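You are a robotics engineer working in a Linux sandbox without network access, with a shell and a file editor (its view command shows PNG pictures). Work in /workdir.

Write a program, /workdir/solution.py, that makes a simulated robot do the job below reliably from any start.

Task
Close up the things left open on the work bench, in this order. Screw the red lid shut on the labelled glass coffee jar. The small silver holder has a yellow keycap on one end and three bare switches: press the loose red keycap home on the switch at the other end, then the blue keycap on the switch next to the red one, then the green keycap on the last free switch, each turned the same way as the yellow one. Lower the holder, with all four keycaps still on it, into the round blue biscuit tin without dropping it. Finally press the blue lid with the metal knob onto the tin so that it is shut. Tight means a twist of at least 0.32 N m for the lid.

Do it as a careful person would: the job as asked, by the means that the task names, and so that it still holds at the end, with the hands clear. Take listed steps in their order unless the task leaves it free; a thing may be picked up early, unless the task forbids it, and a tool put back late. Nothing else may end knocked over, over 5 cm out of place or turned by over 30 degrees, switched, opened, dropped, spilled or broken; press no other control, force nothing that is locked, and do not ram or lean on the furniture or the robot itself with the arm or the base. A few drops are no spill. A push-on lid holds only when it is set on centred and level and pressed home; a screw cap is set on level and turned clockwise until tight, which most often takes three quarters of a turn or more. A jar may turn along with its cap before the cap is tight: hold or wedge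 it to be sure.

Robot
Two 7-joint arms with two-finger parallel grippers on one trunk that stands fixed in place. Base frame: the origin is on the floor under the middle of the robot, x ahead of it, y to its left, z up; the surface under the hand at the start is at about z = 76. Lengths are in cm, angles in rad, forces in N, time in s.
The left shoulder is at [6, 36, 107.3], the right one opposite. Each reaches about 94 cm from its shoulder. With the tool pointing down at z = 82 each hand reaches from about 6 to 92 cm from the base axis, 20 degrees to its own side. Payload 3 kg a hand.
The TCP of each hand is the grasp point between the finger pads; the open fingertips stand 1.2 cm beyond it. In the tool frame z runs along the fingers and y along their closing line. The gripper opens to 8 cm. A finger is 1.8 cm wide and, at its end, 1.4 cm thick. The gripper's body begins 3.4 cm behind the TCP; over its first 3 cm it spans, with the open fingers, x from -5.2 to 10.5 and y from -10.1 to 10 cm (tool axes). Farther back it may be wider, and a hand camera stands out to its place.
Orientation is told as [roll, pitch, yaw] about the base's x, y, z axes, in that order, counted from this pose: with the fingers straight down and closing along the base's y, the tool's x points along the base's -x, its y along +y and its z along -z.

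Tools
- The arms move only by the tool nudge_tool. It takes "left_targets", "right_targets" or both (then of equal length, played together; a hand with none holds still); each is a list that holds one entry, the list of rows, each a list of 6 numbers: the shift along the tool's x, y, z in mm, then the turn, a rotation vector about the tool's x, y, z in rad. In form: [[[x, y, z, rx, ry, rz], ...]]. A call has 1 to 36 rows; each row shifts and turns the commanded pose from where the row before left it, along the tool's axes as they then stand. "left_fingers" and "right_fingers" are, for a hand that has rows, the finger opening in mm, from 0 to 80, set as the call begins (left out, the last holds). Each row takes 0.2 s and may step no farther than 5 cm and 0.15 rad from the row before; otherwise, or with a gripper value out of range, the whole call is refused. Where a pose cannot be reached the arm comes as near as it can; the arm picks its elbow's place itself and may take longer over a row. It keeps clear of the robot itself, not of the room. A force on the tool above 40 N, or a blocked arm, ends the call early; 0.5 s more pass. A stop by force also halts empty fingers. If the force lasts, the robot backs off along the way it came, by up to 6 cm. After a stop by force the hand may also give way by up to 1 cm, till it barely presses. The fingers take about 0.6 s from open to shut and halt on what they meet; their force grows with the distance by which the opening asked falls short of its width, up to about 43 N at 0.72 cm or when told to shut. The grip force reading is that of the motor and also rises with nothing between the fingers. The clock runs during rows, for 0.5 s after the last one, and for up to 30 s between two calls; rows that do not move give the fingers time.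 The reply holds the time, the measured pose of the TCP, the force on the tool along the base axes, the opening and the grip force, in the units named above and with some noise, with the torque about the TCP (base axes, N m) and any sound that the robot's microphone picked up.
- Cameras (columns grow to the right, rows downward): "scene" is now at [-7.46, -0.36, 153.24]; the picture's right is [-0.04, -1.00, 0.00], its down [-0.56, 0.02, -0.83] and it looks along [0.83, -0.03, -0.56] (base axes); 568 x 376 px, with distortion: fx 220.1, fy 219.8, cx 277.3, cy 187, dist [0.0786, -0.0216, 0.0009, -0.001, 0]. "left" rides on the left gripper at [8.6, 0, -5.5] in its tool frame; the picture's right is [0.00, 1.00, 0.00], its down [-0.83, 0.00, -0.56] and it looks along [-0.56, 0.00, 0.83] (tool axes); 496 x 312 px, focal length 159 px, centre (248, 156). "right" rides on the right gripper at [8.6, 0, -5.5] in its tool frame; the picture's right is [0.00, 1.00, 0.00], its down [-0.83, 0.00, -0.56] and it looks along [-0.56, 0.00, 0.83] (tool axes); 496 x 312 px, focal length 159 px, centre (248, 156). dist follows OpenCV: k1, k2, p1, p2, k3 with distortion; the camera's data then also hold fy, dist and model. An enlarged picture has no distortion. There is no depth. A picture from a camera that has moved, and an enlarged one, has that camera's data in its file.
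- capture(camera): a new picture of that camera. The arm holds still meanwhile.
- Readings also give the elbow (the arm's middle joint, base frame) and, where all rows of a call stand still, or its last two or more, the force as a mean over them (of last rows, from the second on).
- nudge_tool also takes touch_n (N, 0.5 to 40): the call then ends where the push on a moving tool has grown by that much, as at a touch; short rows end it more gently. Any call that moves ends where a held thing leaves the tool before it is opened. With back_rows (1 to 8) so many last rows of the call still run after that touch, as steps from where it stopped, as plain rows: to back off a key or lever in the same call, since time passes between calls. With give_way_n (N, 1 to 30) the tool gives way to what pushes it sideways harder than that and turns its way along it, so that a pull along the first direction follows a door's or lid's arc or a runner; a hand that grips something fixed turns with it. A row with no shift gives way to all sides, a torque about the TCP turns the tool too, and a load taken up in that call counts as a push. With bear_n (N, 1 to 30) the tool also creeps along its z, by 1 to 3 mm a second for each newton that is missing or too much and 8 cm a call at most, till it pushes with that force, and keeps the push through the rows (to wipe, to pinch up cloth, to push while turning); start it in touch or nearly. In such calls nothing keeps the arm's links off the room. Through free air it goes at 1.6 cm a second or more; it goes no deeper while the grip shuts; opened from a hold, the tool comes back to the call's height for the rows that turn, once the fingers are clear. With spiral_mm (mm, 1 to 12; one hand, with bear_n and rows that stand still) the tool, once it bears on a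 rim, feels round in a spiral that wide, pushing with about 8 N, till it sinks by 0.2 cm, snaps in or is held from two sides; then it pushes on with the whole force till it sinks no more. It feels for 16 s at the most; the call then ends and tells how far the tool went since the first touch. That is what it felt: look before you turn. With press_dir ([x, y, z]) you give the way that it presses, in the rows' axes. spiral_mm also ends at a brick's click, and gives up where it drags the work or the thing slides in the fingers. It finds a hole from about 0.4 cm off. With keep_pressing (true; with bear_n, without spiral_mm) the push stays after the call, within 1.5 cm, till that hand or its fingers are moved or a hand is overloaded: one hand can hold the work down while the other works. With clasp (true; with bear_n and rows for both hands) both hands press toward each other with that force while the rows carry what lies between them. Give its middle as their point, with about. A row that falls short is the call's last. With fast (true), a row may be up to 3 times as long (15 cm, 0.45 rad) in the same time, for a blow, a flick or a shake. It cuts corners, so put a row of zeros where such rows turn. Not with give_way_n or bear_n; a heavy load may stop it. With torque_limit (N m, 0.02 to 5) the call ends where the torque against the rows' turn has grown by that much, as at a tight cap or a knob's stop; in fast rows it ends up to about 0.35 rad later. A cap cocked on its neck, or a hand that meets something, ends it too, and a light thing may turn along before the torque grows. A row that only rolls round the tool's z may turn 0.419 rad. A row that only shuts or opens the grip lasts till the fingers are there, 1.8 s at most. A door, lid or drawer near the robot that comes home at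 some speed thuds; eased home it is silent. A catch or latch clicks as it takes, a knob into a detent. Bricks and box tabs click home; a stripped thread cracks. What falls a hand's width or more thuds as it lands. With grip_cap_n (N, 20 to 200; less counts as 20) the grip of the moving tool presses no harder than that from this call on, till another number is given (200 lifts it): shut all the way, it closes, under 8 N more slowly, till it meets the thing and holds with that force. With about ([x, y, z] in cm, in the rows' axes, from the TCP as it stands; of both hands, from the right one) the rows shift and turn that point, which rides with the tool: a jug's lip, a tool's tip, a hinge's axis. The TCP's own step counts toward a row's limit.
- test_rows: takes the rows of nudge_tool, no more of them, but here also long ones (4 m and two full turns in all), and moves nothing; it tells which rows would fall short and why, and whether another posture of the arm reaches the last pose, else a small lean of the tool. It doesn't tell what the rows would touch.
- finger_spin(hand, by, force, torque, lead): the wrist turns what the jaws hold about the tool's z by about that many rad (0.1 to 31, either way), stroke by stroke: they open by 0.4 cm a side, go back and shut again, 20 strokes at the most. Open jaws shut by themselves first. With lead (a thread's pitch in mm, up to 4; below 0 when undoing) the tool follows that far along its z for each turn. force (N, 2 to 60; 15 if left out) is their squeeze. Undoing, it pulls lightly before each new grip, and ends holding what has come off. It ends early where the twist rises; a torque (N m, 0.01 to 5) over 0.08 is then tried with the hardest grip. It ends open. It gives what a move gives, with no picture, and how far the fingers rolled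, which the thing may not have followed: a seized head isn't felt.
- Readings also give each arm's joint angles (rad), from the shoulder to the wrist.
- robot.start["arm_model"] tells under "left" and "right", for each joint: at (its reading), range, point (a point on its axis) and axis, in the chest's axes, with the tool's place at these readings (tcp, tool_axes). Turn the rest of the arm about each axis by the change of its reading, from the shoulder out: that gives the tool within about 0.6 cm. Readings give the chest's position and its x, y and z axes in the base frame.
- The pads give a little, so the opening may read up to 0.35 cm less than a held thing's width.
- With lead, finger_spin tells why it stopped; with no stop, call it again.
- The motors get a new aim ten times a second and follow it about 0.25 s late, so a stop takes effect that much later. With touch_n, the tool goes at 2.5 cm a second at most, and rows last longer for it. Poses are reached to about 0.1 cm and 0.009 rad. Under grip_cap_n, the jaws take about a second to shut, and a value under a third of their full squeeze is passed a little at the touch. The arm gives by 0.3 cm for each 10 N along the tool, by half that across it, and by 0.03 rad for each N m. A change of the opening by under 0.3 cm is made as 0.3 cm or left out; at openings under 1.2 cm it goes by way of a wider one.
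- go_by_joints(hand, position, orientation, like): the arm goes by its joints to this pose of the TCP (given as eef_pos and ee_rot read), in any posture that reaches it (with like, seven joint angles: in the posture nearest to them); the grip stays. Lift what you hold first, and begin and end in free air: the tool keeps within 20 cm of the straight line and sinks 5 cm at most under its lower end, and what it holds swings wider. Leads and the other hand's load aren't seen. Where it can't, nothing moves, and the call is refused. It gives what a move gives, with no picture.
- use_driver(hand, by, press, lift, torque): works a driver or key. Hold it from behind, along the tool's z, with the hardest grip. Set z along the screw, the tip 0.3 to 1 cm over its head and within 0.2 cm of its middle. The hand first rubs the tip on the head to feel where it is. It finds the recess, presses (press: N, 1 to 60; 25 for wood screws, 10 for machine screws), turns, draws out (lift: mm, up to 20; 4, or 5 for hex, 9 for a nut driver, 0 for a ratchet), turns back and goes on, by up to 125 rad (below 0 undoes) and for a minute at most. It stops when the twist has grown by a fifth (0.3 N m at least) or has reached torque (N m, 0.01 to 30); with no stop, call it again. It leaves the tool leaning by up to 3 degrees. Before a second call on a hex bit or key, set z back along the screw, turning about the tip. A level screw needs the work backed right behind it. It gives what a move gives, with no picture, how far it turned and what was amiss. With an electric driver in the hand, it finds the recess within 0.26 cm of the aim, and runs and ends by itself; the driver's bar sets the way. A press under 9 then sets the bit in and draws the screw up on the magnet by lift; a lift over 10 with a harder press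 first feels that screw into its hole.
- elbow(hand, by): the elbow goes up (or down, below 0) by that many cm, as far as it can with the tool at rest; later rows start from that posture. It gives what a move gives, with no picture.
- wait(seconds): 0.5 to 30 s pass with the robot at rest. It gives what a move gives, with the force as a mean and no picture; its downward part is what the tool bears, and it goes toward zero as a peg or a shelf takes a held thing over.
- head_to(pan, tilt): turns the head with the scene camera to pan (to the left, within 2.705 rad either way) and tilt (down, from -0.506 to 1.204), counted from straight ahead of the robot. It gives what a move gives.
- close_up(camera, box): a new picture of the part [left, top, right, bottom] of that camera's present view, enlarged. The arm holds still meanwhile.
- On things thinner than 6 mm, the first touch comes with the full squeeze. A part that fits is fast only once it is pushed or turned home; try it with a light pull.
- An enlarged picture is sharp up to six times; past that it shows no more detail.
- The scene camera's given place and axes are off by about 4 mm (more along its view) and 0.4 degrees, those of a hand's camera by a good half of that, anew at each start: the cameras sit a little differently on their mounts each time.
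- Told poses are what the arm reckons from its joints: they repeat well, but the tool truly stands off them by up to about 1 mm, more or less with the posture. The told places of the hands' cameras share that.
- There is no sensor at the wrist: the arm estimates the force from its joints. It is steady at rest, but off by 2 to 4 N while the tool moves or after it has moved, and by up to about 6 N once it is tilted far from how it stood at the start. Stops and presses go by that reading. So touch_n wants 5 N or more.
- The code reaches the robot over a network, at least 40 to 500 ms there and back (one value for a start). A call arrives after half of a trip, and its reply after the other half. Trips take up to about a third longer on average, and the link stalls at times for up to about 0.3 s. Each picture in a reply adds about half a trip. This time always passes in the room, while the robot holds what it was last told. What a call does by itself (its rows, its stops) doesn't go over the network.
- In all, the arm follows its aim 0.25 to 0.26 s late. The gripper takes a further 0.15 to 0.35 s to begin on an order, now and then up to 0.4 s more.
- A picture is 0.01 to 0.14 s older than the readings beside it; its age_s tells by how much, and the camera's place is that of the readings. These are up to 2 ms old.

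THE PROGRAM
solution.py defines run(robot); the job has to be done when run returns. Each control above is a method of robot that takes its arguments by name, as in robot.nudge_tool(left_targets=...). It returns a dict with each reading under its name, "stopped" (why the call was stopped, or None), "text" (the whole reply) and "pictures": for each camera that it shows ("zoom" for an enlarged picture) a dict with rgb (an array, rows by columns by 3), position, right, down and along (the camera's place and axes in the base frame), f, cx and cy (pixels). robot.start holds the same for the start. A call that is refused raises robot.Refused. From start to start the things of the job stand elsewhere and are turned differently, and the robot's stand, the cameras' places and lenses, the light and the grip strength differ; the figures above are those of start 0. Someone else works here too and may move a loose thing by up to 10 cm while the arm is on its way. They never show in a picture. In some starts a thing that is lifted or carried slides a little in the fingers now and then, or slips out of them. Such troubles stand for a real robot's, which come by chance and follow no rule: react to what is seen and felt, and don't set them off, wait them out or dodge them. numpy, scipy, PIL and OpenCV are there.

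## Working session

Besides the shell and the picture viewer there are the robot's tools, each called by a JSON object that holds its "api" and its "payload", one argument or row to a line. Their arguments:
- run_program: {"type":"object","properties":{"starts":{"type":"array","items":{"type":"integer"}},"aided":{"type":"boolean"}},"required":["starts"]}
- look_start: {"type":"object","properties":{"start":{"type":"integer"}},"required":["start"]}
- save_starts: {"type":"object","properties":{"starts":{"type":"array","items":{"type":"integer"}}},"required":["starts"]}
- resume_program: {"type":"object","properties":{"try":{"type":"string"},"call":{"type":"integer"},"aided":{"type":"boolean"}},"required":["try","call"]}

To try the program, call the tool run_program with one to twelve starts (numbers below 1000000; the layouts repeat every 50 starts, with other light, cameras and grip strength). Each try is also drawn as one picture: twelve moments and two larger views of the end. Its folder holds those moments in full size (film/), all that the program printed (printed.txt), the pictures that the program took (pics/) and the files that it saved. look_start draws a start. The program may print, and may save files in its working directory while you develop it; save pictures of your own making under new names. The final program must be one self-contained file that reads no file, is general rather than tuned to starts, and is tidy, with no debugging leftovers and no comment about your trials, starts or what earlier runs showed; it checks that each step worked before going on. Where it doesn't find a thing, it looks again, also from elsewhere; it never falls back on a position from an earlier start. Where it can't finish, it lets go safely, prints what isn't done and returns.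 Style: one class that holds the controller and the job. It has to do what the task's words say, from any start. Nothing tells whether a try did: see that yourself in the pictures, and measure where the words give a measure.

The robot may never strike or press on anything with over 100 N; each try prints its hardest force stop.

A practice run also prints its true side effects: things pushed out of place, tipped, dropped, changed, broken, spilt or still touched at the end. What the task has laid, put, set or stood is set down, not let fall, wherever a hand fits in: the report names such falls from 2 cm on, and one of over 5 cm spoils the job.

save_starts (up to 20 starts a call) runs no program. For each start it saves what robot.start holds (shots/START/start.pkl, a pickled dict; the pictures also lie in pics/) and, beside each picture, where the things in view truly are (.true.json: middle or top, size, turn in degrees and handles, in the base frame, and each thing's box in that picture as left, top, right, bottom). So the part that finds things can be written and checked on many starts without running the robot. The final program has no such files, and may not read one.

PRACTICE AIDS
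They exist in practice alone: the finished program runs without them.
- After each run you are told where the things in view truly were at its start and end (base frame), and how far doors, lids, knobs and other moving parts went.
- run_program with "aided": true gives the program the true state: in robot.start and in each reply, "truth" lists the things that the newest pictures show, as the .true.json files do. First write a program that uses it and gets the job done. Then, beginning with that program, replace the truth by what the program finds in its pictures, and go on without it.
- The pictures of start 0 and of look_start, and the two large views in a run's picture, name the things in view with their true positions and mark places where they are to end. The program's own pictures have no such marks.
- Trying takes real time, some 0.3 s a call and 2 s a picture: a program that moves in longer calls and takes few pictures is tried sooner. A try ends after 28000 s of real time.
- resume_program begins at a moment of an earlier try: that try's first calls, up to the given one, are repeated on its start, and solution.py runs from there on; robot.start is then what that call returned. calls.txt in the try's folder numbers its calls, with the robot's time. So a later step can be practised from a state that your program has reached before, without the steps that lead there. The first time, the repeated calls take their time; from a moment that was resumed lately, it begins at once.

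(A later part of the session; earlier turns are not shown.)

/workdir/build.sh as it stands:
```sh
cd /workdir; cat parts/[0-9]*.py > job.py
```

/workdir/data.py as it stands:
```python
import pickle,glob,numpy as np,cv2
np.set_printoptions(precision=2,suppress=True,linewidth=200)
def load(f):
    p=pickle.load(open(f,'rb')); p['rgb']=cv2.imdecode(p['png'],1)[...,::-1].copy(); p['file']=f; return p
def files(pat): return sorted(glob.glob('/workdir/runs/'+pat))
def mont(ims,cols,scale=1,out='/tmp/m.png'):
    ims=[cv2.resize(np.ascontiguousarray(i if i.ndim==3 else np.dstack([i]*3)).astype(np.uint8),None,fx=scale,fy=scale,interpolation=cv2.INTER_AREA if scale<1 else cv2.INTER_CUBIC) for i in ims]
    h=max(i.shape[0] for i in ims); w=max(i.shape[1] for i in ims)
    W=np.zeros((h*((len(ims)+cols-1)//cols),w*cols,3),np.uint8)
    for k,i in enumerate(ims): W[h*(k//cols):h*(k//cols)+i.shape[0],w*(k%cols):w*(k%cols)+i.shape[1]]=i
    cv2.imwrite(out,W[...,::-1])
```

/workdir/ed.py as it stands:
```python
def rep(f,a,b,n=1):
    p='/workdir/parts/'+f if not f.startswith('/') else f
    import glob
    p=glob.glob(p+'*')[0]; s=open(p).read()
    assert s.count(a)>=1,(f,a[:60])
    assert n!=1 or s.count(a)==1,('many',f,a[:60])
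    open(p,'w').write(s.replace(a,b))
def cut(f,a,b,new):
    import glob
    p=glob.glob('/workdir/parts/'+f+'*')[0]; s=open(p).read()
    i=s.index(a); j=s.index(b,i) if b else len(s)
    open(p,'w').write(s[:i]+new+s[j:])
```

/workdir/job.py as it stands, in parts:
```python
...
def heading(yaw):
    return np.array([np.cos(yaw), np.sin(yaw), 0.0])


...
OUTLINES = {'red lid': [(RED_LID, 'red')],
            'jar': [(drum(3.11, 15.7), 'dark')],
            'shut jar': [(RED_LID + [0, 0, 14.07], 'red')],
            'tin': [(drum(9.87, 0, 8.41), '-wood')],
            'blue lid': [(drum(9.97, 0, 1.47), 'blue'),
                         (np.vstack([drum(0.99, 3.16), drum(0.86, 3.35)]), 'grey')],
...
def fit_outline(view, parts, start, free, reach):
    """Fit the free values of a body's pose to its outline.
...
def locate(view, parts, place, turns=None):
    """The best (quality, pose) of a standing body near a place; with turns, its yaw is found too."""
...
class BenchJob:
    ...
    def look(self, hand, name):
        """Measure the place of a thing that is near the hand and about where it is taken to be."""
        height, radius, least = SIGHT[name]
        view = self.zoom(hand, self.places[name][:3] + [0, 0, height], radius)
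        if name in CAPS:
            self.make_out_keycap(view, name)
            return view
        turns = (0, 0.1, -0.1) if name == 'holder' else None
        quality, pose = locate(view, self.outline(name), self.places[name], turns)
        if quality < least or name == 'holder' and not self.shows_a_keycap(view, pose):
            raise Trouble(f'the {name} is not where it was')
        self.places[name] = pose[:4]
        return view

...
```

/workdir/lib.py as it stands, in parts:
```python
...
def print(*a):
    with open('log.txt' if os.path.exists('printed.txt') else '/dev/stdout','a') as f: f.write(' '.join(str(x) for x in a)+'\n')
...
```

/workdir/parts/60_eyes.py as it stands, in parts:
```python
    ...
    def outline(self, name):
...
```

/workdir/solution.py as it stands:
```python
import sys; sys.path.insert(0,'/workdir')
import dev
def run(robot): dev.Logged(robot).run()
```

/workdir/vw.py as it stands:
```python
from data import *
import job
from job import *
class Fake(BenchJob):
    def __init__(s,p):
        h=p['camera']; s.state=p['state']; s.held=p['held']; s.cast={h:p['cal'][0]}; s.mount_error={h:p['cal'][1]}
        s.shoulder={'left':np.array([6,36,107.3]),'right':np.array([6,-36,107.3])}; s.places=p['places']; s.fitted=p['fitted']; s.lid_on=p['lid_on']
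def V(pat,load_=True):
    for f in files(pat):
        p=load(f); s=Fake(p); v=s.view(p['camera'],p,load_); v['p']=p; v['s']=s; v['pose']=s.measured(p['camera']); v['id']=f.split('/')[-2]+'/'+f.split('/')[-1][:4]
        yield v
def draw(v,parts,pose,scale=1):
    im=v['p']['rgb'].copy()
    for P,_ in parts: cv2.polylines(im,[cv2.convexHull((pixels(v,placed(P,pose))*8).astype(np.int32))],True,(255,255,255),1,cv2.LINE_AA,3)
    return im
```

```bash
cd /workdir && python3 - <<'E'
from vw import *
ims=[]
for v in list(V('043_start5011/p0*_z_redlid.pkl'))+list(V('043_start5011/p0[01]*left_w_survey.pkl'))[:2]+list(V('043_start5011/p0*left_w_low.pkl'))[:2]:
    if '_z_' in v['p']['file']:
        q,pose=locate(v,OUTLINES['red lid'],v['s'].places['red lid']); ims.append(draw(v,OUTLINES['red lid'],pose)); print(q,pose,v['p']['cal'],v['p']['rgb'].shape)
        print(fit_outline(v,OUTLINES['red lid'],pose,(0,1,2),0.3))
    else: ims.append(v['p']['rgb'])
mont(ims,2)
E
```

```text
0.453125 [49.15 19.1  76.    0.    0.    0.  ] (array([4.74, 4.73, 4.7 ], dtype=float32), array([-0.07,  0.02, -0.04,  0.14, -0.01, -0.14])) (312, 496, 3)
(np.float64(0.875), array([49.23, 19.07, 75.76,  0.  ,  0.  ,  0.  ]))
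0.5 [49.14 19.1  76.    0.    0.    0.  ] (array([4.74, 4.73, 4.7 ], dtype=float32), array([-0.07,  0.02, -0.04,  0.14, -0.01, -0.14])) (312, 496, 3)
(np.float64(0.9375), array([49.2 , 19.09, 75.8 ,  0.  ,  0.  ,  0.  ]))
```

View /tmp/m.png

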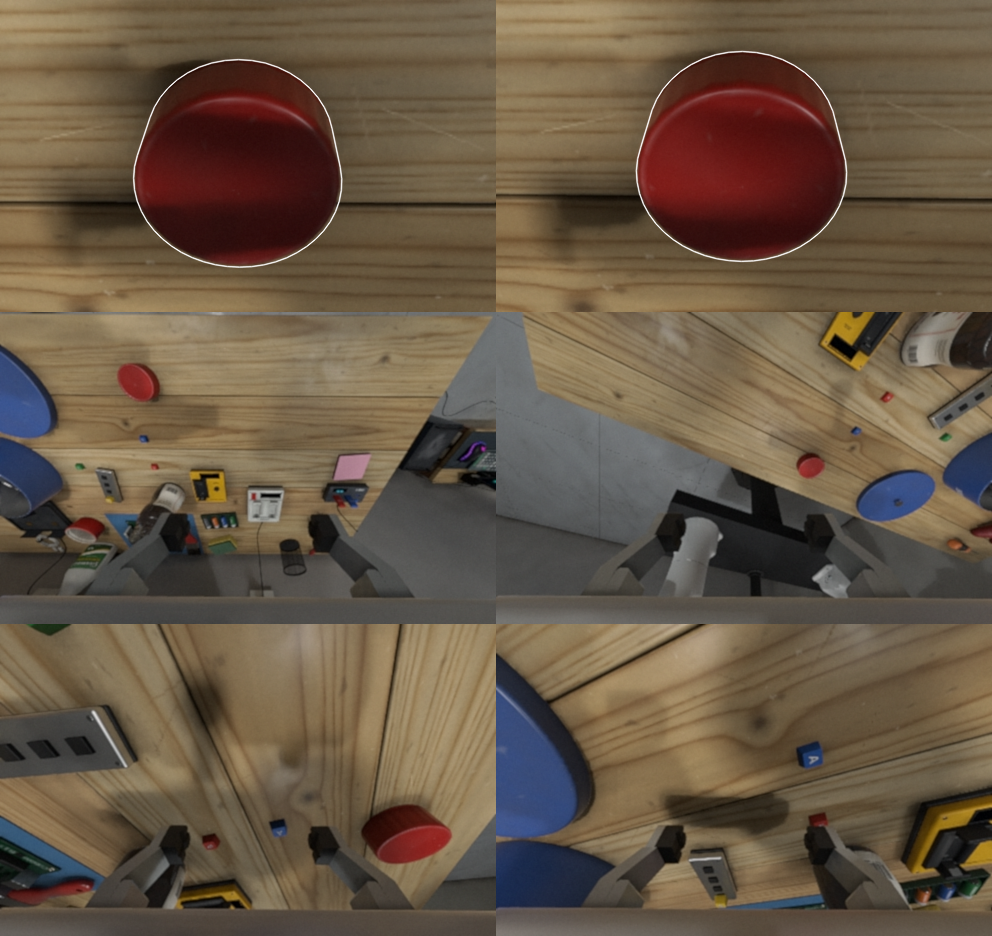

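```bash
cd /workdir && cat > qz.py <<'E'
from vw import *
from multiprocessing import Pool
import sys
def work(f):
    v=next(V(f.split('runs/')[1])); s=v['s']; name=v['p']['tag']; t=v['p']['truth'].get(name)
    if not t or name not in s.places or v['p']['chain'][0]!='look' and 'look' not in v['p']['chain']: return []
    rng=np.random.default_rng(abs(hash(f))%1000); out=[]
    for k in range(3):
        pl=s.places[name].copy()
        if k: pl[:3]+=rng.uniform(1.8,6)*heading(rng.uniform(0,7))
        o=s.outline(name); q,pose=locate(v,o,pl,(0,.1,-.1) if name=='holder' else None)
        q2,p2=fit_outline(v,o,pose,(0,1,2),.25)
        out.append((name+('S' if name=='jar' and s.lid_on else ''),k,np.linalg.norm(pose[:2]-t['centre'][:2]),q,max(q,q2) if abs(p2[2]-pose[2])<.4 else q,p2[2]-pose[2]))
    return out
fs=[f for n in ('redlid','jar','tin','bluelid','holder') for f in files('04[13]*/p*_z_%s.pkl'%n)]
R=sum(Pool(8).map(work,fs),[])
for n in sorted({r[0] for r in R}):
    g=np.array([r[3:] for r in R if r[0]==n and r[1]==0 and r[2]<.6]); b=np.array([r[3:5] for r in R if r[0]==n and r[2]>.6])
    print(n,len(g),'good old',np.sort(g[:,0])[:4],'new',np.sort(g[:,1])[:4],'dz',np.percentile(g[:,2],[2,50,98]),'| bad',len(b),np.sort(b[:,0])[-4:],np.sort(b[:,1])[-4:])
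E
nproc; time python3 qz.py
```

```text
2
blue lid 24 good old [0.58 0.6  0.68 0.71] new [0.93 0.97 0.98 1.  ] dz [-0.22 -0.02  0.25] | bad 10 [0.02 0.11 0.14 0.15] [0.21 0.46 0.96 0.99]
holder 140 good old [0.55 0.56 0.58 0.61] new [0.56 0.61 0.65 0.68] dz [-0.23 -0.03  0.16] | bad 271 [0.57 0.57 0.58 0.7 ] [0.57 0.58 0.58 0.7 ]
jar 48 good old [0.56 0.62 0.64 0.64] new [0.73 0.77 0.78 0.81] dz [-0.19 -0.02  0.1 ] | bad 97 [0.29 0.3  0.3  0.42] [0.3  0.31 0.36 0.42]
jarS 62 good old [0.45 0.48 0.53 0.61] new [0.69 0.69 0.72 0.73] dz [-0.18 -0.04  0.1 ] | bad 95 [0.17 0.2  0.2  0.21] [0.2  0.21 0.57 0.92]
red lid 25 good old [0.45 0.5  0.66 0.86] new [0.88 0.88 0.89 0.91] dz [-0.22 -0.04  0.07] | bad 38 [0.1  0.12 0.14 0.16] [0.17 0.53 0.92 0.97]
tin 97 good old [0.39 0.4  0.42 0.45] new [0.68 0.7  0.7  0.7 ] dz [-0.14  0.07  0.32] | bad 68 [0.14 0.16 0.16 0.21] [0.21 0.57 0.61 0.85]
real	3m15.859s
user	6m19.146s
sys	0m1.644s
```

```bash
cd /workdir && python3 - <<'E'
from ed import *
rep('60','''        if quality < least or name == 'holder' and''','''        eased, other = fit_outline(view, self.outline(name), pose, (0, 1, 2), 0.25)
        if np.linalg.norm((other - pose)[:3]) < 0.45:     # allow for an error in the camera's height
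            quality = max(quality, eased)
        if quality < least or name == 'holder' and''')
E
sh build.sh; grep -n "def look(" -A20 job.py; grep -n "#" job.py | cut -c1-170
```

```text
1439:    def look(self, hand, name):
1440-        """Measure the place of a thing that is near the hand and about where it is taken to be."""
1441-        height, radius, least = SIGHT[name]
1442-        view = self.zoom(hand, self.places[name][:3] + [0, 0, height], radius)
1443-        if name in CAPS:
1444-            self.make_out_keycap(view, name)
1445-            return view
1446-        turns = (0, 0.1, -0.1) if name == 'holder' else None
1447-        quality, pose = locate(view, self.outline(name), self.places[name], turns)
1448-        eased, other = fit_outline(view, self.outline(name), pose, (0, 1, 2), 0.25)
1449-        if np.linalg.norm((other - pose)[:3]) < 0.45:     # allow for an error in the camera's height
1450-            quality = max(quality, eased)
1451-        if quality < least or name == 'holder' and not self.shows_a_keycap(view, pose):
1452-            raise Trouble(f'the {name} is not where it was')
1453-        self.places[name] = pose[:4]
1454-        return view
1455-
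1456-    def shows_a_keycap(self, view, holder):
1457-        """Whether one of the fitted keycaps is where a holder at this pose would have it."""
1458-        for cap in ('yellow keycap', *self.fitted):
1459-            spot = placed(np.array([SWITCH[cap], 0, 2.6]), holder)
26:# The robot.
27:TIP = 1.2                           # fingertips beyond the TCP
28:WRIST_BACK, WRIST_OUT = 20.7, 8.8   # the wrist, behind the TCP and off the tool's axis
29:STRETCH = 69.5                      # most that is asked between shoulder and wrist
30:TWIST = (-3.4, 2.0)                 # used range of the last joint
34:# The things.
38:CAP_SEAT, CAP_HEIGHT = 2.0, 0.95    # a fitted keycap's underside over the holder's; its height
39:SWITCH_TOP, DECK = 1.92, 1.6        # heights on the holder
40:ON_SIDE = 1.81                      # the tilt of a keycap that lies on one of its sloping sides
41:TIPPING = (-0.3, 0.8)               # the hand's pitches between which it tips such a keycap over
42:SKEWS = (0, 0.18, -0.18, 0.35, -0.35)   # how far off square the fingers may meet a keycap
43:LEANS = (0, -0.4, 0.6)              # the hand's pitches at a keycap; leaning, it reaches farther
45:THREAD = 1.5 * PI                   # the red lid's turn on the jar from set on to tight
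48:# Upright cylinders that enclose each thing: (shift along its x, radius, height).
55:# How each thing is taken: finger opening in mm, least and most gap when held, height to look from.
60:# The grid of the map of the bench.
124:# The wrist housing: outward from the shoulder, to the left, and toward the fingers.
129:# A view is a dict: the camera's eye, axes, f and centre, and the picture's tone, which is the
130:# logarithm of its white-balanced colours, or NaN where the hand or its load is in the way.
134:FINE = 0.25     # the grid on which things are searched for
165:# The convex parts whose outlines give a thing's place, each with its colour.
174:# How each thing is looked at: the height and the radius of the part shown, and the least quality of a fit.
177:# How each thing looks from above: (colour, height, where around its middle, weight).
192:# The strokes of the keycaps' letters, in mm from the middle of the cap, upright along its y.
316:        total = (total + most * weight) / 2     # a background may be hidden in some views
446:        self.held = dict.fromkeys(HANDS)        # (name, grip, where it was taken from)
448:        self.bracing = None                     # the hand that lies sideways at the jar
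449:        self.places = {}                        # where each free-standing thing is
450:        self.fitted = []                        # keycaps pressed home so far
452:        self.tilt = dict.fromkeys(BULK, 0.0)    # of a keycap that has toppled; None if it lies anyhow
454:        self.snaps = 0                          # push fits heard to go home, less those heard to pop out
456:        self.pinched_at = 0.0                   # the held keycap's offset along the tool's x
457:        self.lid_turn = 0.0                     # how far the red lid has been turned clockwise
458:        self.jar_moved = np.zeros(4)            # by the robot
459:        self.legend_turn = 0.0                  # of the yellow keycap on the holder
460:        self.clutter = self.table_edge = np.full((2, 2), 99.0)      # distance maps
463:        self.mount = {}                         # each camera's place and axes in its tool's frame
468:    # ---------------------------------------------------------------- arms
593:    # ------------------------------------------------------------ planning
656:            ignore.append('holder')     # the fingers straddle the row of switches
681:            # A keycap is pinched only lightly, so it rises late and has not far to fall.
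754:    # ------------------------------------------------------------ handling
873:    # ------------------------------------------------------------- the jar
1010:        self.jar_moved[3] = -np.clip(self.lid_turn - THREAD, 0, 0.6)    # the jar has turned by the excess
1074:    # --------------------------------------------------------- the keycaps
1175:    # ------------------------------------------------------------- the tin
1301:    # ------------------------------------------------------------- cameras
1407:        with suppress(Trouble):     # the jar is measured again before it is used
1449:        if np.linalg.norm((other - pose)[:3]) < 0.45:     # allow for an error in the camera's height
1539:        return quality, offset[0] + 0.5 * offset[2], roll     # most of the height seen is error along the sight line
1541:    # ------------------------------------------------------------- the job
1571:            except Exception as why:    # whatever went wrong, let go and look again
```

```bash
cd /workdir && cp job.py solution.py && python3 -c "import solution" && md5sum solution.py
```

```text
b528c480432d7c2e8b53748d7249f527  solution.py
```

{"api": "run_program", "payload": {
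  "starts": [30,31,32,33,34,35,36,37,38,39]
}}

```text
start 30: the program ran to its end; ended at 864 s after 424 calls; force stops 1, the hardest at 40 N; side effects: none; picture: runs/044_start30/film.png
truly, at the start (base frame, cm): coffee jar middle [39.4, 2.4, 84.1], turned 65.0 degrees; keycap holder middle [62.9, 0.9, 77.0], turned 116.0 degrees; biscuit tin middle [65.0, -27.0, 80.2], turned -90.0 degrees; spare direction pad middle [53.1, -57.1, 80.3], slid to -0.0 (shut 0.0, open 0.2); spare blue thumb stick middle [52.2, -59.0, 81.1], turned to 0.0 degrees (shut 0.0, open 22.0); spare back bumper middle [55.5, -58.0, 79.8], slid to -0.0 (shut 0.0, open 0.1); spare brake trigger middle [56.0, -57.6, 78.8], slid to -0.0 (shut 0.0, open 0.4); yellow keycap middle [61.2, 4.4, 78.5], turned 116.0 degrees; blue keycap middle [56.0, 10.0, 76.5], turned 0.0 degrees; red keycap middle [64.0, 10.0, 76.5], turned 0.0 degrees; spare orange thumb stick middle [52.2, -64.7, 81.1], turned to 0.0 degrees (shut 0.0, open 22.0); game controller middle [50.9, -62.0, 78.2], turned -90.0 degrees; kitchen scale middle [72.0, -57.0, 76.9], turned -90.0 degrees; lid middle [44.0, 14.0, 77.3], turned -90.0 degrees; kitchen scale tare button middle [63.4, -62.5, 77.9], slid to -0.0 (shut 0.0, open 0.2); lid middle [45.5, -16.0, 77.7], turned -90.0 degrees
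truly, at the end (base frame, cm): coffee jar middle [39.7, 2.4, 84.1], turned 65.0 degrees; keycap holder middle [68.6, -25.2, 77.4], turned -75.0 degrees; biscuit tin middle [64.8, -27.1, 80.2], turned -90.0 degrees; cross screwdriver middle [40.0, -65.0, 77.5], turned -90.0 degrees; game controller middle [50.9, -62.0, 78.2], turned -90.0 degrees; sticky notes middle [63.5, 62.0, 76.5], turned -85.0 degrees
truly, parts that move: spare direction pad slides from 0 (shut) to 2 (open) mm: -0 at the start, -0 to -0 on the way, -0 at the end; spare blue thumb stick turns from 0 (shut) to 22 (open) degrees: 0 at the start, 0 to 0 on the way, 0 at the end; spare back bumper slides from 0 (shut) to 1 (open) mm: -0 at the start, -0 to -0 on the way, -0 at the end; spare brake trigger slides from 0 (shut) to 4 (open) mm: -0 at the start, -0 to -0 on the way, -0 at the end; spare orange thumb stick turns from 0 (shut) to 22 (open) degrees: 0 at the start, 0 to 0 on the way, 0 at the end; kitchen scale tare button slides from 0 (shut) to 2 (open) mm: -0 at the start, -0 to -0 on the way, -0 at the end; spare next bumper slides from 0 (shut) to 1 (open) mm: -0 at the start, -0 to -0 on the way, -0 at the end; test button slides from 0 (shut) to 2 (open) mm: -0 at the start, -0 to -0 on the way, -0 at the end
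done: finding the things
done: reading the yellow keycap
trouble: the jar is not where it was
done: screwing the jar shut
done: fitting the red keycap
done: fitting the blue keycap
done: fitting the green keycap
done: lowering the holder into the tin
done: shutting the tin
done: standing the jar back

start 31: the program ran to its end; ended at 840 s after 418 calls; force stops 0; side effects: none; picture: runs/044_start31/film.png
truly, at the start (base frame, cm): coffee jar middle [59.6, 45.0, 84.1], turned -162.0 degrees; keycap holder middle [65.9, 8.6, 77.0], turned -164.0 degrees; biscuit tin middle [65.0, -22.0, 80.2], turned -90.0 degrees; notebook middle [93.8, -24.1, 127.6], turned -93.0 degrees; lid middle [44.0, 19.0, 77.3], turned -90.0 degrees; test button middle [70.0, 31.2, 78.1], slid to -0.0 (shut 0.0, open 0.2); green keycap middle [64.0, -5.0, 76.5], turned 0.0 degrees; cell tester middle [70.0, 29.0, 77.8], turned -90.0 degrees; lid middle [45.5, -11.0, 77.7], turned -90.0 degrees; blue keycap middle [56.0, 15.0, 76.5], turned 0.0 degrees; microfibre cloth middle [90.9, 32.4, 127.0], its own corners [[77.4, 49.3, 122.8], [77.9, 17.1, 122.3], [106.2, 16.1, 127.4], [106.4, 48.5, 127.3]], 94% lying open; charger switch middle [72.0, 41.6, 78.9], turned to 10.0 degrees (shut 10.0, open -10.0); red keycap middle [64.0, 15.0, 76.5], turned 0.0 degrees; power bank box middle [87.8, 4.4, 136.5], turned -69.0 degrees; yellow keycap middle [62.1, 7.5, 78.5], turned -164.0 degrees; spray bottle trigger middle [102.5, -13.9, 98.5], turned to -0.0 degrees (shut 0.0, open 20.0)
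truly, at the end (base frame, cm): coffee jar middle [59.4, 45.2, 84.1], turned -160.0 degrees; keycap holder middle [62.7, -25.4, 77.4], turned 134.0 degrees; biscuit tin middle [65.3, -21.9, 80.2], turned -90.0 degrees; cross screwdriver middle [40.0, -60.0, 77.5], turned -90.0 degrees; lid middle [59.4, 45.2, 91.3], turned 108.0 degrees; spare blue thumb stick middle [52.2, -54.0, 81.1], turned to 0.0 degrees (shut 0.0, open 22.0); spare orange thumb stick middle [52.2, -59.7, 81.1], turned to 0.0 degrees (shut 0.0, open 22.0); spare direction pad middle [53.1, -52.1, 80.3], slid to -0.0 (shut 0.0, open 0.2); game controller middle [50.9, -57.0, 78.2], turned -90.0 degrees; kitchen scale tare button middle [63.4, -57.5, 77.9], slid to -0.0 (shut 0.0, open 0.2)
truly, parts that move: test button slides from 0 (shut) to 2 (open) mm: -0 at the start, -0 to -0 on the way, -0 at the end; charger switch turns from 10 (shut) to -10 (open) degrees: 10 at the start, 10 to 10 on the way, 10 at the end; spray bottle trigger turns from 0 (shut) to 20 (open) degrees: -0 at the start, -0 to -0 on the way, -0 at the end; spare blue thumb stick turns from 0 (shut) to 22 (open) degrees: 0 at the start, 0 to 0 on the way, 0 at the end; spare orange thumb stick turns from 0 (shut) to 22 (open) degrees: 0 at the start, 0 to 0 on the way, 0 at the end; spare direction pad slides from 0 (shut) to 2 (open) mm: -0 at the start, -0 to -0 on the way, -0 at the end; spare back bumper slides from 0 (shut) to 1 (open) mm: -0 at the start, -0 to -0 on the way, -0 at the end; spare next bumper slides from 0 (shut) to 1 (open) mm: -0 at the start, -0 to -0 on the way, -0 at the end
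done: finding the things
done: reading the yellow keycap
done: screwing the jar shut
done: fitting the red keycap
done: fitting the blue keycap
done: fitting the green keycap
done: lowering the holder into the tin
done: shutting the tin
done: standing the jar back

start 32: the program ran to its end; ended at 1363 s after 618 calls; force stops 0; side effects: none; picture: runs/044_start32/film.png
truly, at the start (base frame, cm): coffee jar middle [51.0, 7.3, 84.1], turned -145.0 degrees; keycap holder middle [68.3, 8.3, 77.0], turned 3.0 degrees; biscuit tin middle [70.0, -22.0, 80.2], turned -90.0 degrees; lid middle [50.5, -11.0, 77.7], turned -90.0 degrees; lid middle [49.0, 19.0, 77.3], turned -90.0 degrees; blue keycap middle [61.0, 15.0, 76.5], turned 0.0 degrees; yellow keycap middle [72.2, 8.5, 78.5], turned 3.0 degrees; red keycap middle [69.0, 15.0, 76.5], turned 0.0 degrees; power bank box middle [92.8, 4.4, 136.5], turned -69.0 degrees
truly, at the end (base frame, cm): coffee jar middle [51.4, 7.0, 84.1], turned -145.0 degrees; keycap holder middle [73.0, -19.5, 77.4], turned -60.0 degrees; biscuit tin middle [69.7, -22.3, 80.2], turned -90.0 degrees; cross screwdriver middle [45.0, -60.0, 77.5], turned -90.0 degrees; game controller middle [55.9, -57.0, 78.2], turned -90.0 degrees
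truly, parts that move: spare blue thumb stick turns from 0 (shut) to 22 (open) degrees: 0 at the start, 0 to 0 on the way, 0 at the end; spare orange thumb stick turns from 0 (shut) to 22 (open) degrees: 0 at the start, 0 to 0 on the way, 0 at the end; spare direction pad slides from 0 (shut) to 2 (open) mm: -0 at the start, -0 to -0 on the way, -0 at the end; charger switch turns from 10 (shut) to -10 (open) degrees: 10 at the start, 10 to 10 on the way, 10 at the end; test button slides from 0 (shut) to 2 (open) mm: -0 at the start, -0 to -0 on the way, -0 at the end; spare back bumper slides from 0 (shut) to 1 (open) mm: -0 at the start, -0 to -0 on the way, -0 at the end; tester bay spring slides from 0 (shut) to 3 (open) mm: -0 at the start, -0 to -0 on the way, -0 at the end; left dock contact slides from 0 (shut) to 2 (open) mm: -0 at the start, -0 to -0 on the way, -0 at the end
done: finding the things
done: reading the yellow keycap
done: screwing the jar shut
done: fitting the red keycap
done: fitting the blue keycap
done: fitting the green keycap
trouble: the holder cannot be taken
trouble: the holder cannot be taken
done: lowering the holder into the tin
done: shutting the tin
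done: standing the jar back

start 33: the program ran to its end; ended at 882 s after 468 calls; force stops 0; side effects: none; picture: runs/044_start33/film.png
truly, at the start (base frame, cm): coffee jar middle [65.3, 22.9, 84.1], turned 139.0 degrees; keycap holder middle [70.5, 3.6, 77.0], turned 100.0 degrees; biscuit tin middle [75.0, -22.0, 80.2], turned -90.0 degrees; lid middle [54.0, 19.0, 77.3], turned -90.0 degrees; blue keycap middle [66.0, 15.0, 76.5], turned 0.0 degrees; lid middle [55.5, -11.0, 77.7], turned -90.0 degrees; spare direction pad middle [63.1, -52.1, 80.3], slid to -0.0 (shut 0.0, open 0.2); yellow keycap middle [69.8, 7.4, 78.5], turned 100.0 degrees; red keycap middle [74.0, 15.0, 76.5], turned 0.0 degrees; spare blue thumb stick middle [62.2, -53.9, 81.1], turned to 0.0 degrees (shut 0.0, open 22.0); test button middle [80.0, 31.2, 78.1], slid to -0.0 (shut 0.0, open 0.2); spare back bumper middle [65.5, -53.0, 79.8], slid to -0.0 (shut 0.0, open 0.1); cell tester middle [80.0, 29.0, 77.8], turned -90.0 degrees; green keycap middle [74.0, -5.0, 76.5], turned 0.0 degrees; charger switch middle [82.0, 41.6, 78.9], turned to 10.0 degrees (shut 10.0, open -10.0); game controller middle [60.9, -57.0, 78.2], turned -90.0 degrees
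truly, at the end (base frame, cm): coffee jar middle [65.4, 22.7, 84.1], turned 142.0 degrees; keycap holder middle [78.2, -19.4, 77.4], turned 121.0 degrees; biscuit tin middle [74.7, -22.2, 80.2], turned -90.0 degrees; cross screwdriver middle [50.0, -60.0, 77.5], turned -90.0 degrees; game controller middle [60.9, -57.0, 78.2], turned -90.0 degrees
truly, parts that move: spare direction pad slides from 0 (shut) to 2 (open) mm: -0 at the start, -0 to -0 on the way, -0 at the end; spare blue thumb stick turns from 0 (shut) to 22 (open) degrees: 0 at the start, 0 to 0 on the way, 0 at the end; test button slides from 0 (shut) to 2 (open) mm: -0 at the start, -0 to -0 on the way, -0 at the end; spare back bumper slides from 0 (shut) to 1 (open) mm: -0 at the start, -0 to -0 on the way, -0 at the end; charger switch turns from 10 (shut) to -10 (open) degrees: 10 at the start, 10 to 10 on the way, 10 at the end; spare orange thumb stick turns from 0 (shut) to 22 (open) degrees: 0 at the start, 0 to 0 on the way, 0 at the end; spare next bumper slides from 0 (shut) to 1 (open) mm: -0 at the start, -0 to -0 on the way, -0 at the end; tester bay spring slides from 0 (shut) to 3 (open) mm: -0 at the start, -0 to -0 on the way, -0 at the end
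done: finding the things
done: reading the yellow keycap
done: screwing the jar shut
trouble: the red keycap lies awkwardly
done: fitting the red keycap
done: fitting the blue keycap
done: fitting the green keycap
done: lowering the holder into the tin
done: shutting the tin
done: standing the jar back

start 34: the program ran to its end; ended at 548 s after 297 calls; force stops 0; side effects: none; picture: runs/044_start34/film.png
truly, at the start (base frame, cm): coffee jar middle [40.2, 43.5, 84.1], turned 109.0 degrees; keycap holder middle [67.7, 7.4, 77.0], turned 28.0 degrees; biscuit tin middle [65.0, -22.0, 80.2], turned -90.0 degrees; lid middle [45.5, -11.0, 77.7], turned -90.0 degrees; spare direction pad middle [53.1, -52.1, 80.3], slid to -0.0 (shut 0.0, open 0.2); spare back bumper middle [55.5, -53.0, 79.8], slid to -0.0 (shut 0.0, open 0.1); lid middle [44.0, 19.0, 77.3], turned -90.0 degrees; spare blue thumb stick middle [52.2, -54.0, 81.1], turned to 0.0 degrees (shut 0.0, open 22.0); spare brake trigger middle [56.0, -52.6, 78.8], slid to -0.0 (shut 0.0, open 0.4); green keycap middle [64.0, -5.0, 76.5], turned 0.0 degrees; controller dock middle [84.0, -31.0, 78.1], turned -90.0 degrees; blue keycap middle [56.0, 15.0, 76.5], turned 0.0 degrees; notebook middle [93.8, -24.1, 127.6], turned -93.0 degrees; kitchen scale middle [72.0, -52.0, 76.9], turned -90.0 degrees; red keycap middle [64.0, 15.0, 76.5], turned 0.0 degrees; game controller middle [50.9, -57.0, 78.2], turned -90.0 degrees
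truly, at the end (base frame, cm): coffee jar middle [40.3, 42.3, 84.1], turned 110.0 degrees; keycap holder middle [62.7, -25.3, 77.4], turned -44.0 degrees; biscuit tin middle [65.6, -21.5, 80.2], turned -90.0 degrees; lid middle [40.3, 42.3, 91.3], turned 111.0 degrees; cross screwdriver middle [40.0, -60.0, 77.5], turned -90.0 degrees; game controller middle [50.9, -57.0, 78.2], turned -90.0 degrees
truly, parts that move: spare direction pad slides from 0 (shut) to 2 (open) mm: -0 at the start, -0 to -0 on the way, -0 at the end; spare back bumper slides from 0 (shut) to 1 (open) mm: -0 at the start, -0 to -0 on the way, -0 at the end; spare blue thumb stick turns from 0 (shut) to 22 (open) degrees: 0 at the start, 0 to 0 on the way, 0 at the end; spare brake trigger slides from 0 (shut) to 4 (open) mm: -0 at the start, -0 to -0 on the way, -0 at the end; spare orange thumb stick turns from 0 (shut) to 22 (open) degrees: 0 at the start, 0 to 0 on the way, 0 at the end; spare next bumper slides from 0 (shut) to 1 (open) mm: -0 at the start, -0 to -0 on the way, -0 at the end; kitchen scale tare button slides from 0 (shut) to 2 (open) mm: -0 at the start, -0 to -0 on the way, -0 at the end; test button slides from 0 (shut) to 2 (open) mm: -0 at the start, -0 to -0 on the way, -0 at the end
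done: finding the things
done: reading the yellow keycap
done: screwing the jar shut
done: fitting the red keycap
done: fitting the blue keycap
done: fitting the green keycap
done: lowering the holder into the tin
done: shutting the tin
done: standing the jar back

start 35: the program ran to its end; ended at 643 s after 322 calls; force stops 0; side effects: none; picture: runs/044_start35/film.png
truly, at the start (base frame, cm): coffee jar middle [48.0, 38.0, 84.1], turned 106.0 degrees; keycap holder middle [59.0, 6.4, 77.0], turned 141.0 degrees; biscuit tin middle [65.0, -22.0, 80.2], turned -90.0 degrees; microfibre cloth middle [90.9, 32.4, 127.0], its own corners [[77.4, 49.3, 122.8], [77.9, 17.1, 122.3], [106.2, 16.1, 127.4], [106.4, 48.5, 127.3]], 94% lying open; test button middle [70.0, 31.2, 78.1], slid to -0.0 (shut 0.0, open 0.2); charger switch middle [72.0, 41.6, 78.9], turned to 10.0 degrees (shut 10.0, open -10.0); cell tester middle [70.0, 29.0, 77.8], turned -90.0 degrees; notebook middle [93.8, -24.1, 127.6], turned -93.0 degrees; cell charger middle [77.0, 45.0, 78.1], turned -90.0 degrees; red keycap middle [64.0, 15.0, 76.5], turned 0.0 degrees; blue keycap middle [56.0, 15.0, 76.5], turned 0.0 degrees; lid middle [44.0, 19.0, 77.3], turned -90.0 degrees; yellow keycap middle [56.0, 8.8, 78.5], turned 141.0 degrees; rechargeable cell middle [85.5, 34.7, 76.9], turned 7.0 degrees; rechargeable cell middle [85.9, 31.8, 76.9], turned 7.0 degrees; rechargeable cell middle [86.2, 28.9, 76.9], turned 7.0 degrees
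truly, at the end (base frame, cm): coffee jar middle [48.2, 38.0, 84.1], turned 111.0 degrees; keycap holder middle [62.6, -25.3, 77.4], turned 134.0 degrees; biscuit tin middle [65.4, -21.7, 80.2], turned -90.0 degrees; lid middle [48.2, 38.0, 91.3], turned 102.0 degrees; cross screwdriver middle [40.0, -60.0, 77.5], turned -90.0 degrees; spare blue thumb stick middle [52.2, -54.0, 81.1], turned to 0.0 degrees (shut 0.0, open 22.0); spare orange thumb stick middle [52.2, -59.7, 81.1], turned to 0.0 degrees (shut 0.0, open 22.0); game controller middle [50.9, -57.0, 78.2], turned -90.0 degrees
truly, parts that move: test button slides from 0 (shut) to 2 (open) mm: -0 at the start, -0 to -0 on the way, -0 at the end; charger switch turns from 10 (shut) to -10 (open) degrees: 10 at the start, 10 to 10 on the way, 10 at the end; spare blue thumb stick turns from 0 (shut) to 22 (open) degrees: 0 at the start, 0 to 0 on the way, 0 at the end; spare orange thumb stick turns from 0 (shut) to 22 (open) degrees: 0 at the start, 0 to 0 on the way, 0 at the end; spare direction pad slides from 0 (shut) to 2 (open) mm: -0 at the start, -0 to -0 on the way, -0 at the end; spare back bumper slides from 0 (shut) to 1 (open) mm: -0 at the start, -0 to -0 on the way, -0 at the end; spare next bumper slides from 0 (shut) to 1 (open) mm: -0 at the start, -0 to -0 on the way, -0 at the end; kitchen scale tare button slides from 0 (shut) to 2 (open) mm: -0 at the start, -0 to -0 on the way, -0 at the end
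done: finding the things
done: reading the yellow keycap
done: screwing the jar shut
done: fitting the red keycap
done: fitting the blue keycap
done: fitting the green keycap
done: lowering the holder into the tin
done: shutting the tin
done: standing the jar back

start 36: the program ran to its end; ended at 604 s after 279 calls; force stops 0; side effects: none; picture: runs/044_start36/film.png
truly, at the start (base frame, cm): coffee jar middle [67.1, 46.4, 84.1], turned -91.0 degrees; keycap holder middle [74.3, 1.7, 77.0], turned 19.0 degrees; biscuit tin middle [75.0, -22.0, 80.2], turned -90.0 degrees; lid middle [55.5, -11.0, 77.7], turned -90.0 degrees; lid middle [54.0, 19.0, 77.3], turned -90.0 degrees; microfibre cloth middle [100.9, 32.4, 127.0], its own corners [[87.4, 49.3, 122.8], [87.9, 17.1, 122.3], [116.2, 16.2, 127.4], [116.4, 48.5, 127.3]], 94% lying open; green keycap middle [74.0, -5.0, 76.5], turned 0.0 degrees; blue keycap middle [66.0, 15.0, 76.5], turned 0.0 degrees; cell tester middle [80.0, 29.0, 77.8], turned -90.0 degrees; red keycap middle [74.0, 15.0, 76.5], turned 0.0 degrees; spare direction pad middle [63.1, -52.1, 80.3], slid to -0.0 (shut 0.0, open 0.2); spare blue thumb stick middle [62.2, -53.9, 81.1], turned to 0.0 degrees (shut 0.0, open 22.0); charger switch middle [82.0, 41.6, 78.9], turned to 10.0 degrees (shut 10.0, open -10.0); yellow keycap middle [78.0, 3.0, 78.5], turned 19.0 degrees
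truly, at the end (base frame, cm): coffee jar middle [67.4, 46.3, 84.1], turned -90.0 degrees; keycap holder middle [78.8, -20.2, 77.4], turned 104.0 degrees; biscuit tin middle [74.8, -22.0, 80.2], turned -90.0 degrees; cross screwdriver middle [50.0, -60.0, 77.5], turned -90.0 degrees; lid middle [67.4, 46.3, 91.3], turned 109.0 degrees; spare blue thumb stick middle [62.2, -53.9, 81.1], turned to 0.0 degrees (shut 0.0, open 22.0); spare orange thumb stick middle [62.2, -59.6, 81.1], turned to 0.0 degrees (shut 0.0, open 22.0); spare direction pad middle [63.1, -52.1, 80.3], slid to -0.0 (shut 0.0, open 0.2); game controller middle [60.9, -57.0, 78.2], turned -90.0 degrees
truly, parts that move: spare direction pad slides from 0 (shut) to 2 (open) mm: -0 at the start, -0 to -0 on the way, -0 at the end; spare blue thumb stick turns from 0 (shut) to 22 (open) degrees: 0 at the start, 0 to 0 on the way, 0 at the end; charger switch turns from 10 (shut) to -10 (open) degrees: 10 at the start, 10 to 10 on the way, 10 at the end; spare orange thumb stick turns from 0 (shut) to 22 (open) degrees: 0 at the start, 0 to 0 on the way, 0 at the end; test button slides from 0 (shut) to 2 (open) mm: -0 at the start, -0 to -0 on the way, -0 at the end; tester bay spring slides from 0 (shut) to 3 (open) mm: -0 at the start, -0 to -0 on the way, -0 at the end; charger bay one spring slides from 0 (shut) to 3 (open) mm: -0 at the start, -0 to -0 on the way, -0 at the end; spray bottle trigger turns from 0 (shut) to 20 (open) degrees: -0 at the start, -0 to -0 on the way, -0 at the end
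done: finding the things
done: reading the yellow keycap
done: screwing the jar shut
done: fitting the red keycap
done: fitting the blue keycap
done: fitting the green keycap
done: lowering the holder into the tin
done: shutting the tin
done: standing the jar back

start 37: the program ran to its end; ended at 816 s after 515 calls; force stops 2, the hardest at 40 N; side effects: none; picture: runs/044_start37/film.png
truly, at the start (base frame, cm): coffee jar middle [45.1, 38.2, 84.1], turned -1.0 degrees; keycap holder middle [73.8, 6.4, 77.0], turned -66.0 degrees; biscuit tin middle [70.0, -22.0, 80.2], turned -90.0 degrees; lid middle [50.5, -11.0, 77.7], turned -90.0 degrees; lid middle [49.0, 19.0, 77.3], turned -90.0 degrees; test button middle [75.0, 31.2, 78.1], slid to -0.0 (shut 0.0, open 0.2); blue keycap middle [61.0, 15.0, 76.5], turned 0.0 degrees; cell tester middle [75.0, 29.0, 77.8], turned -90.0 degrees; spare direction pad middle [58.1, -52.1, 80.3], slid to -0.0 (shut 0.0, open 0.2); red keycap middle [69.0, 15.0, 76.5], turned 0.0 degrees; spare blue thumb stick middle [57.2, -53.9, 81.1], turned to 0.0 degrees (shut 0.0, open 22.0); charger switch middle [77.0, 41.6, 78.9], turned to 10.0 degrees (shut 10.0, open -10.0); green keycap middle [69.0, -5.0, 76.5], turned 0.0 degrees; microfibre cloth middle [95.9, 32.4, 127.0], its own corners [[82.4, 49.3, 122.8], [82.9, 17.1, 122.3], [111.2, 16.2, 127.4], [111.4, 48.5, 127.3]], 94% lying open; game controller middle [55.9, -57.0, 78.2], turned -90.0 degrees; spare orange thumb stick middle [57.2, -59.6, 81.1], turned to 0.0 degrees (shut 0.0, open 22.0)
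truly, at the end (base frame, cm): coffee jar middle [45.1, 38.0, 84.1], turned -2.0 degrees; keycap holder middle [72.8, -19.5, 77.4], turned -59.0 degrees; biscuit tin middle [69.5, -22.3, 80.2], turned -90.0 degrees; lid middle [45.1, 38.0, 91.4], turned 98.0 degrees; cross screwdriver middle [45.0, -60.0, 77.5], turned -90.0 degrees; spare orange thumb stick middle [57.2, -59.6, 81.1], turned to 0.0 degrees (shut 0.0, open 22.0); game controller middle [55.9, -57.0, 78.2], turned -90.0 degrees
truly, parts that move: test button slides from 0 (shut) to 2 (open) mm: -0 at the start, -0 to -0 on the way, -0 at the end; spare direction pad slides from 0 (shut) to 2 (open) mm: -0 at the start, -0 to -0 on the way, -0 at the end; spare blue thumb stick turns from 0 (shut) to 22 (open) degrees: 0 at the start, 0 to 0 on the way, 0 at the end; charger switch turns from 10 (shut) to -10 (open) degrees: 10 at the start, 10 to 10 on the way, 10 at the end; spare orange thumb stick turns from 0 (shut) to 22 (open) degrees: 0 at the start, 0 to 0 on the way, 0 at the end; spare next bumper slides from 0 (shut) to 1 (open) mm: -0 at the start, -0 to -0 on the way, -0 at the end; spare back bumper slides from 0 (shut) to 1 (open) mm: -0 at the start, -0 to -0 on the way, -0 at the end; tester bay spring slides from 0 (shut) to 3 (open) mm: -0 at the start, -0 to -0 on the way, -0 at the end
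done: finding the things
done: reading the yellow keycap
done: screwing the jar shut
done: fitting the red keycap
done: fitting the blue keycap
done: fitting the green keycap
done: lowering the holder into the tin
done: shutting the tin
done: standing the jar back

start 38: the program ran to its end; ended at 658 s after 365 calls; force stops 2, the hardest at 40 N; side effects: none; picture: runs/044_start38/film.png
truly, at the start (base frame, cm): coffee jar middle [52.0, 2.5, 84.1], turned 114.0 degrees; keycap holder middle [73.3, 2.3, 77.0], turned 13.0 degrees; biscuit tin middle [70.0, -27.0, 80.2], turned -90.0 degrees; lid middle [49.0, 14.0, 77.3], turned -90.0 degrees; blue keycap middle [61.0, 10.0, 76.5], turned 0.0 degrees; lid middle [50.5, -16.0, 77.7], turned -90.0 degrees; red keycap middle [69.0, 10.0, 76.5], turned 0.0 degrees; cell tester middle [75.0, 24.0, 77.8], turned -90.0 degrees; yellow keycap middle [77.1, 3.2, 78.5], turned 13.0 degrees; spare direction pad middle [58.1, -57.1, 80.3], slid to -0.0 (shut 0.0, open 0.2); charger switch middle [77.0, 36.6, 78.9], turned to 10.0 degrees (shut 10.0, open -10.0); spare blue thumb stick middle [57.2, -59.0, 81.1], turned to 0.0 degrees (shut 0.0, open 22.0); green keycap middle [69.0, -10.0, 76.5], turned 0.0 degrees
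truly, at the end (base frame, cm): coffee jar middle [51.9, 2.4, 84.1], turned 115.0 degrees; keycap holder middle [73.6, -25.3, 77.4], turned 105.0 degrees; biscuit tin middle [69.8, -27.1, 80.2], turned -90.0 degrees; cross screwdriver middle [45.0, -65.0, 77.5], turned -90.0 degrees; game controller middle [55.9, -62.0, 78.2], turned -90.0 degrees
truly, parts that move: spare direction pad slides from 0 (shut) to 2 (open) mm: -0 at the start, -0 to -0 on the way, -0 at the end; charger switch turns from 10 (shut) to -10 (open) degrees: 10 at the start, 10 to 10 on the way, 10 at the end; spare blue thumb stick turns from 0 (shut) to 22 (open) degrees: 0 at the start, 0 to 0 on the way, 0 at the end; spare orange thumb stick turns from 0 (shut) to 22 (open) degrees: 0 at the start, 0 to 0 on the way, 0 at the end; test button slides from 0 (shut) to 2 (open) mm: -0 at the start, -0 to -0 on the way, -0 at the end; spare back bumper slides from 0 (shut) to 1 (open) mm: -0 at the start, -0 to -0 on the way, -0 at the end; tester bay spring slides from 0 (shut) to 3 (open) mm: -0 at the start, -0 to -0 on the way, -0 at the end; spray bottle trigger turns from 0 (shut) to 20 (open) degrees: -0 at the start, -0 to -0 on the way, -0 at the end
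done: finding the things
done: reading the yellow keycap
done: screwing the jar shut
done: fitting the red keycap
done: fitting the blue keycap
done: fitting the green keycap
done: lowering the holder into the tin
done: shutting the tin
done: standing the jar back

start 39: the program ran to its end; ended at 1983 s after 977 calls; force stops 1, the hardest at 40 N; side effects: none; picture: runs/044_start39/film.png
truly, at the start (base frame, cm): coffee jar middle [53.9, 46.9, 84.1], turned -155.0 degrees; keycap holder middle [66.5, 4.5, 77.0], turned -11.0 degrees; biscuit tin middle [65.0, -22.0, 80.2], turned -90.0 degrees; microfibre cloth middle [90.9, 32.4, 127.0], its own corners [[77.4, 49.3, 122.8], [77.9, 17.1, 122.3], [106.2, 16.1, 127.4], [106.4, 48.5, 127.3]], 94% lying open; test button middle [70.0, 31.2, 78.1], slid to -0.0 (shut 0.0, open 0.2); cell tester middle [70.0, 29.0, 77.8], turned -90.0 degrees; charger switch middle [72.0, 41.6, 78.9], turned to 10.0 degrees (shut 10.0, open -10.0); red keycap middle [64.0, 15.0, 76.5], turned 0.0 degrees; lid middle [45.5, -11.0, 77.7], turned -90.0 degrees; blue keycap middle [56.0, 15.0, 76.5], turned 0.0 degrees; lid middle [44.0, 19.0, 77.3], turned -90.0 degrees; power bank box middle [87.8, 4.4, 136.5], turned -69.0 degrees; cell charger middle [77.0, 45.0, 78.1], turned -90.0 degrees; rechargeable cell middle [85.9, 31.8, 76.9], turned 7.0 degrees; rechargeable cell middle [86.2, 28.9, 76.9], turned 7.0 degrees; rechargeable cell middle [85.5, 34.7, 76.9], turned 7.0 degrees
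truly, at the end (base frame, cm): coffee jar middle [54.1, 46.8, 84.1], turned -154.0 degrees; keycap holder middle [66.5, -2.9, 77.0], turned -12.0 degrees; biscuit tin middle [65.0, -22.2, 80.2], turned -90.0 degrees; lid middle [54.1, 46.8, 91.3], turned 111.0 degrees; cross screwdriver middle [40.0, -60.0, 77.5], turned -90.0 degrees; spare blue thumb stick middle [52.2, -54.0, 81.1], turned to 0.0 degrees (shut 0.0, open 22.0); spare orange thumb stick middle [52.2, -59.7, 81.1], turned to 0.0 degrees (shut 0.0, open 22.0); spare direction pad middle [53.1, -52.1, 80.3], slid to -0.0 (shut 0.0, open 0.2); game controller middle [50.9, -57.0, 78.2], turned -90.0 degrees; kitchen scale tare button middle [63.4, -57.5, 77.9], slid to -0.0 (shut 0.0, open 0.2)
truly, parts that move: test button slides from 0 (shut) to 2 (open) mm: -0 at the start, -0 to -0 on the way, -0 at the end; charger switch turns from 10 (shut) to -10 (open) degrees: 10 at the start, 10 to 10 on the way, 10 at the end; spare blue thumb stick turns from 0 (shut) to 22 (open) degrees: 0 at the start, 0 to 0 on the way, 0 at the end; spare orange thumb stick turns from 0 (shut) to 22 (open) degrees: 0 at the start, 0 to 0 on the way, 0 at the end; spare direction pad slides from 0 (shut) to 2 (open) mm: -0 at the start, -0 to -0 on the way, -0 at the end; spare back bumper slides from 0 (shut) to 1 (open) mm: -0 at the start, -0 to -0 on the way, -0 at the end; kitchen scale tare button slides from 0 (shut) to 2 (open) mm: -0 at the start, -0 to -0 on the way, -0 at the end; spare brake trigger slides from 0 (shut) to 4 (open) mm: -0 at the start, -0 to -0 on the way, -0 at the end
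done: finding the things
done: reading the yellow keycap
done: screwing the jar shut
done: fitting the red keycap
done: fitting the blue keycap
trouble: the green keycap lies awkwardly
trouble: the holder is not where it was
trouble: no way to move the holder to a better place
trouble: no way to move the holder to a better place
trouble: no way to move the holder to a better place
trouble: no way to move the holder to a better place
trouble: no way to move the holder to a better place
trouble: no way to move the holder to a better place
trouble: no way to move the holder to a better place
trouble: no way to move the holder to a better place
trouble: no way to move the holder to a better place
trouble: no way to move the holder to a better place
not done: fitting the green keycap
not done: lowering the holder into the tin
not done: shutting the tin
not done: standing the jar back
```

```bash
cd /workdir && cp solution.py sol_044.py && ls runs/044_start39 runs/044_start39/film; ls runs/044_start30/pics | tail -12; tail -5 runs/044_start30/calls.txt | cut -c1-200; for s in 30 31 32 33 34 35 36 37 38; do ls runs/044_start$s/pics/*zoom*.png | wc -l; done
```

```text
runs/044_start39:
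calls.txt
film
film.png
pics
printed.txt
solution.py

runs/044_start39/film:
00_0s.png
01_55s.png
02_120s.png
03_187s.png
04_294s.png
05_454s.png
06_693s.png
07_908s.png
08_1125s.png
09_1317s.png
10_1625s.png
11_1983s.png
425_zoom.json
425_zoom.png
428_zoom.json
428_zoom.png
435_zoom.json
435_zoom.png
446_zoom.json
446_zoom.png
448_zoom.json
448_zoom.png
450_zoom.json
450_zoom.png
420 855.6 s nudge_tool
421 857.0 s nudge_tool
422 858.8 s nudge_tool
423 860.3 s nudge_tool
424 864.1 s nudge_tool
54
63
104
68
37
44
36
80
49
```

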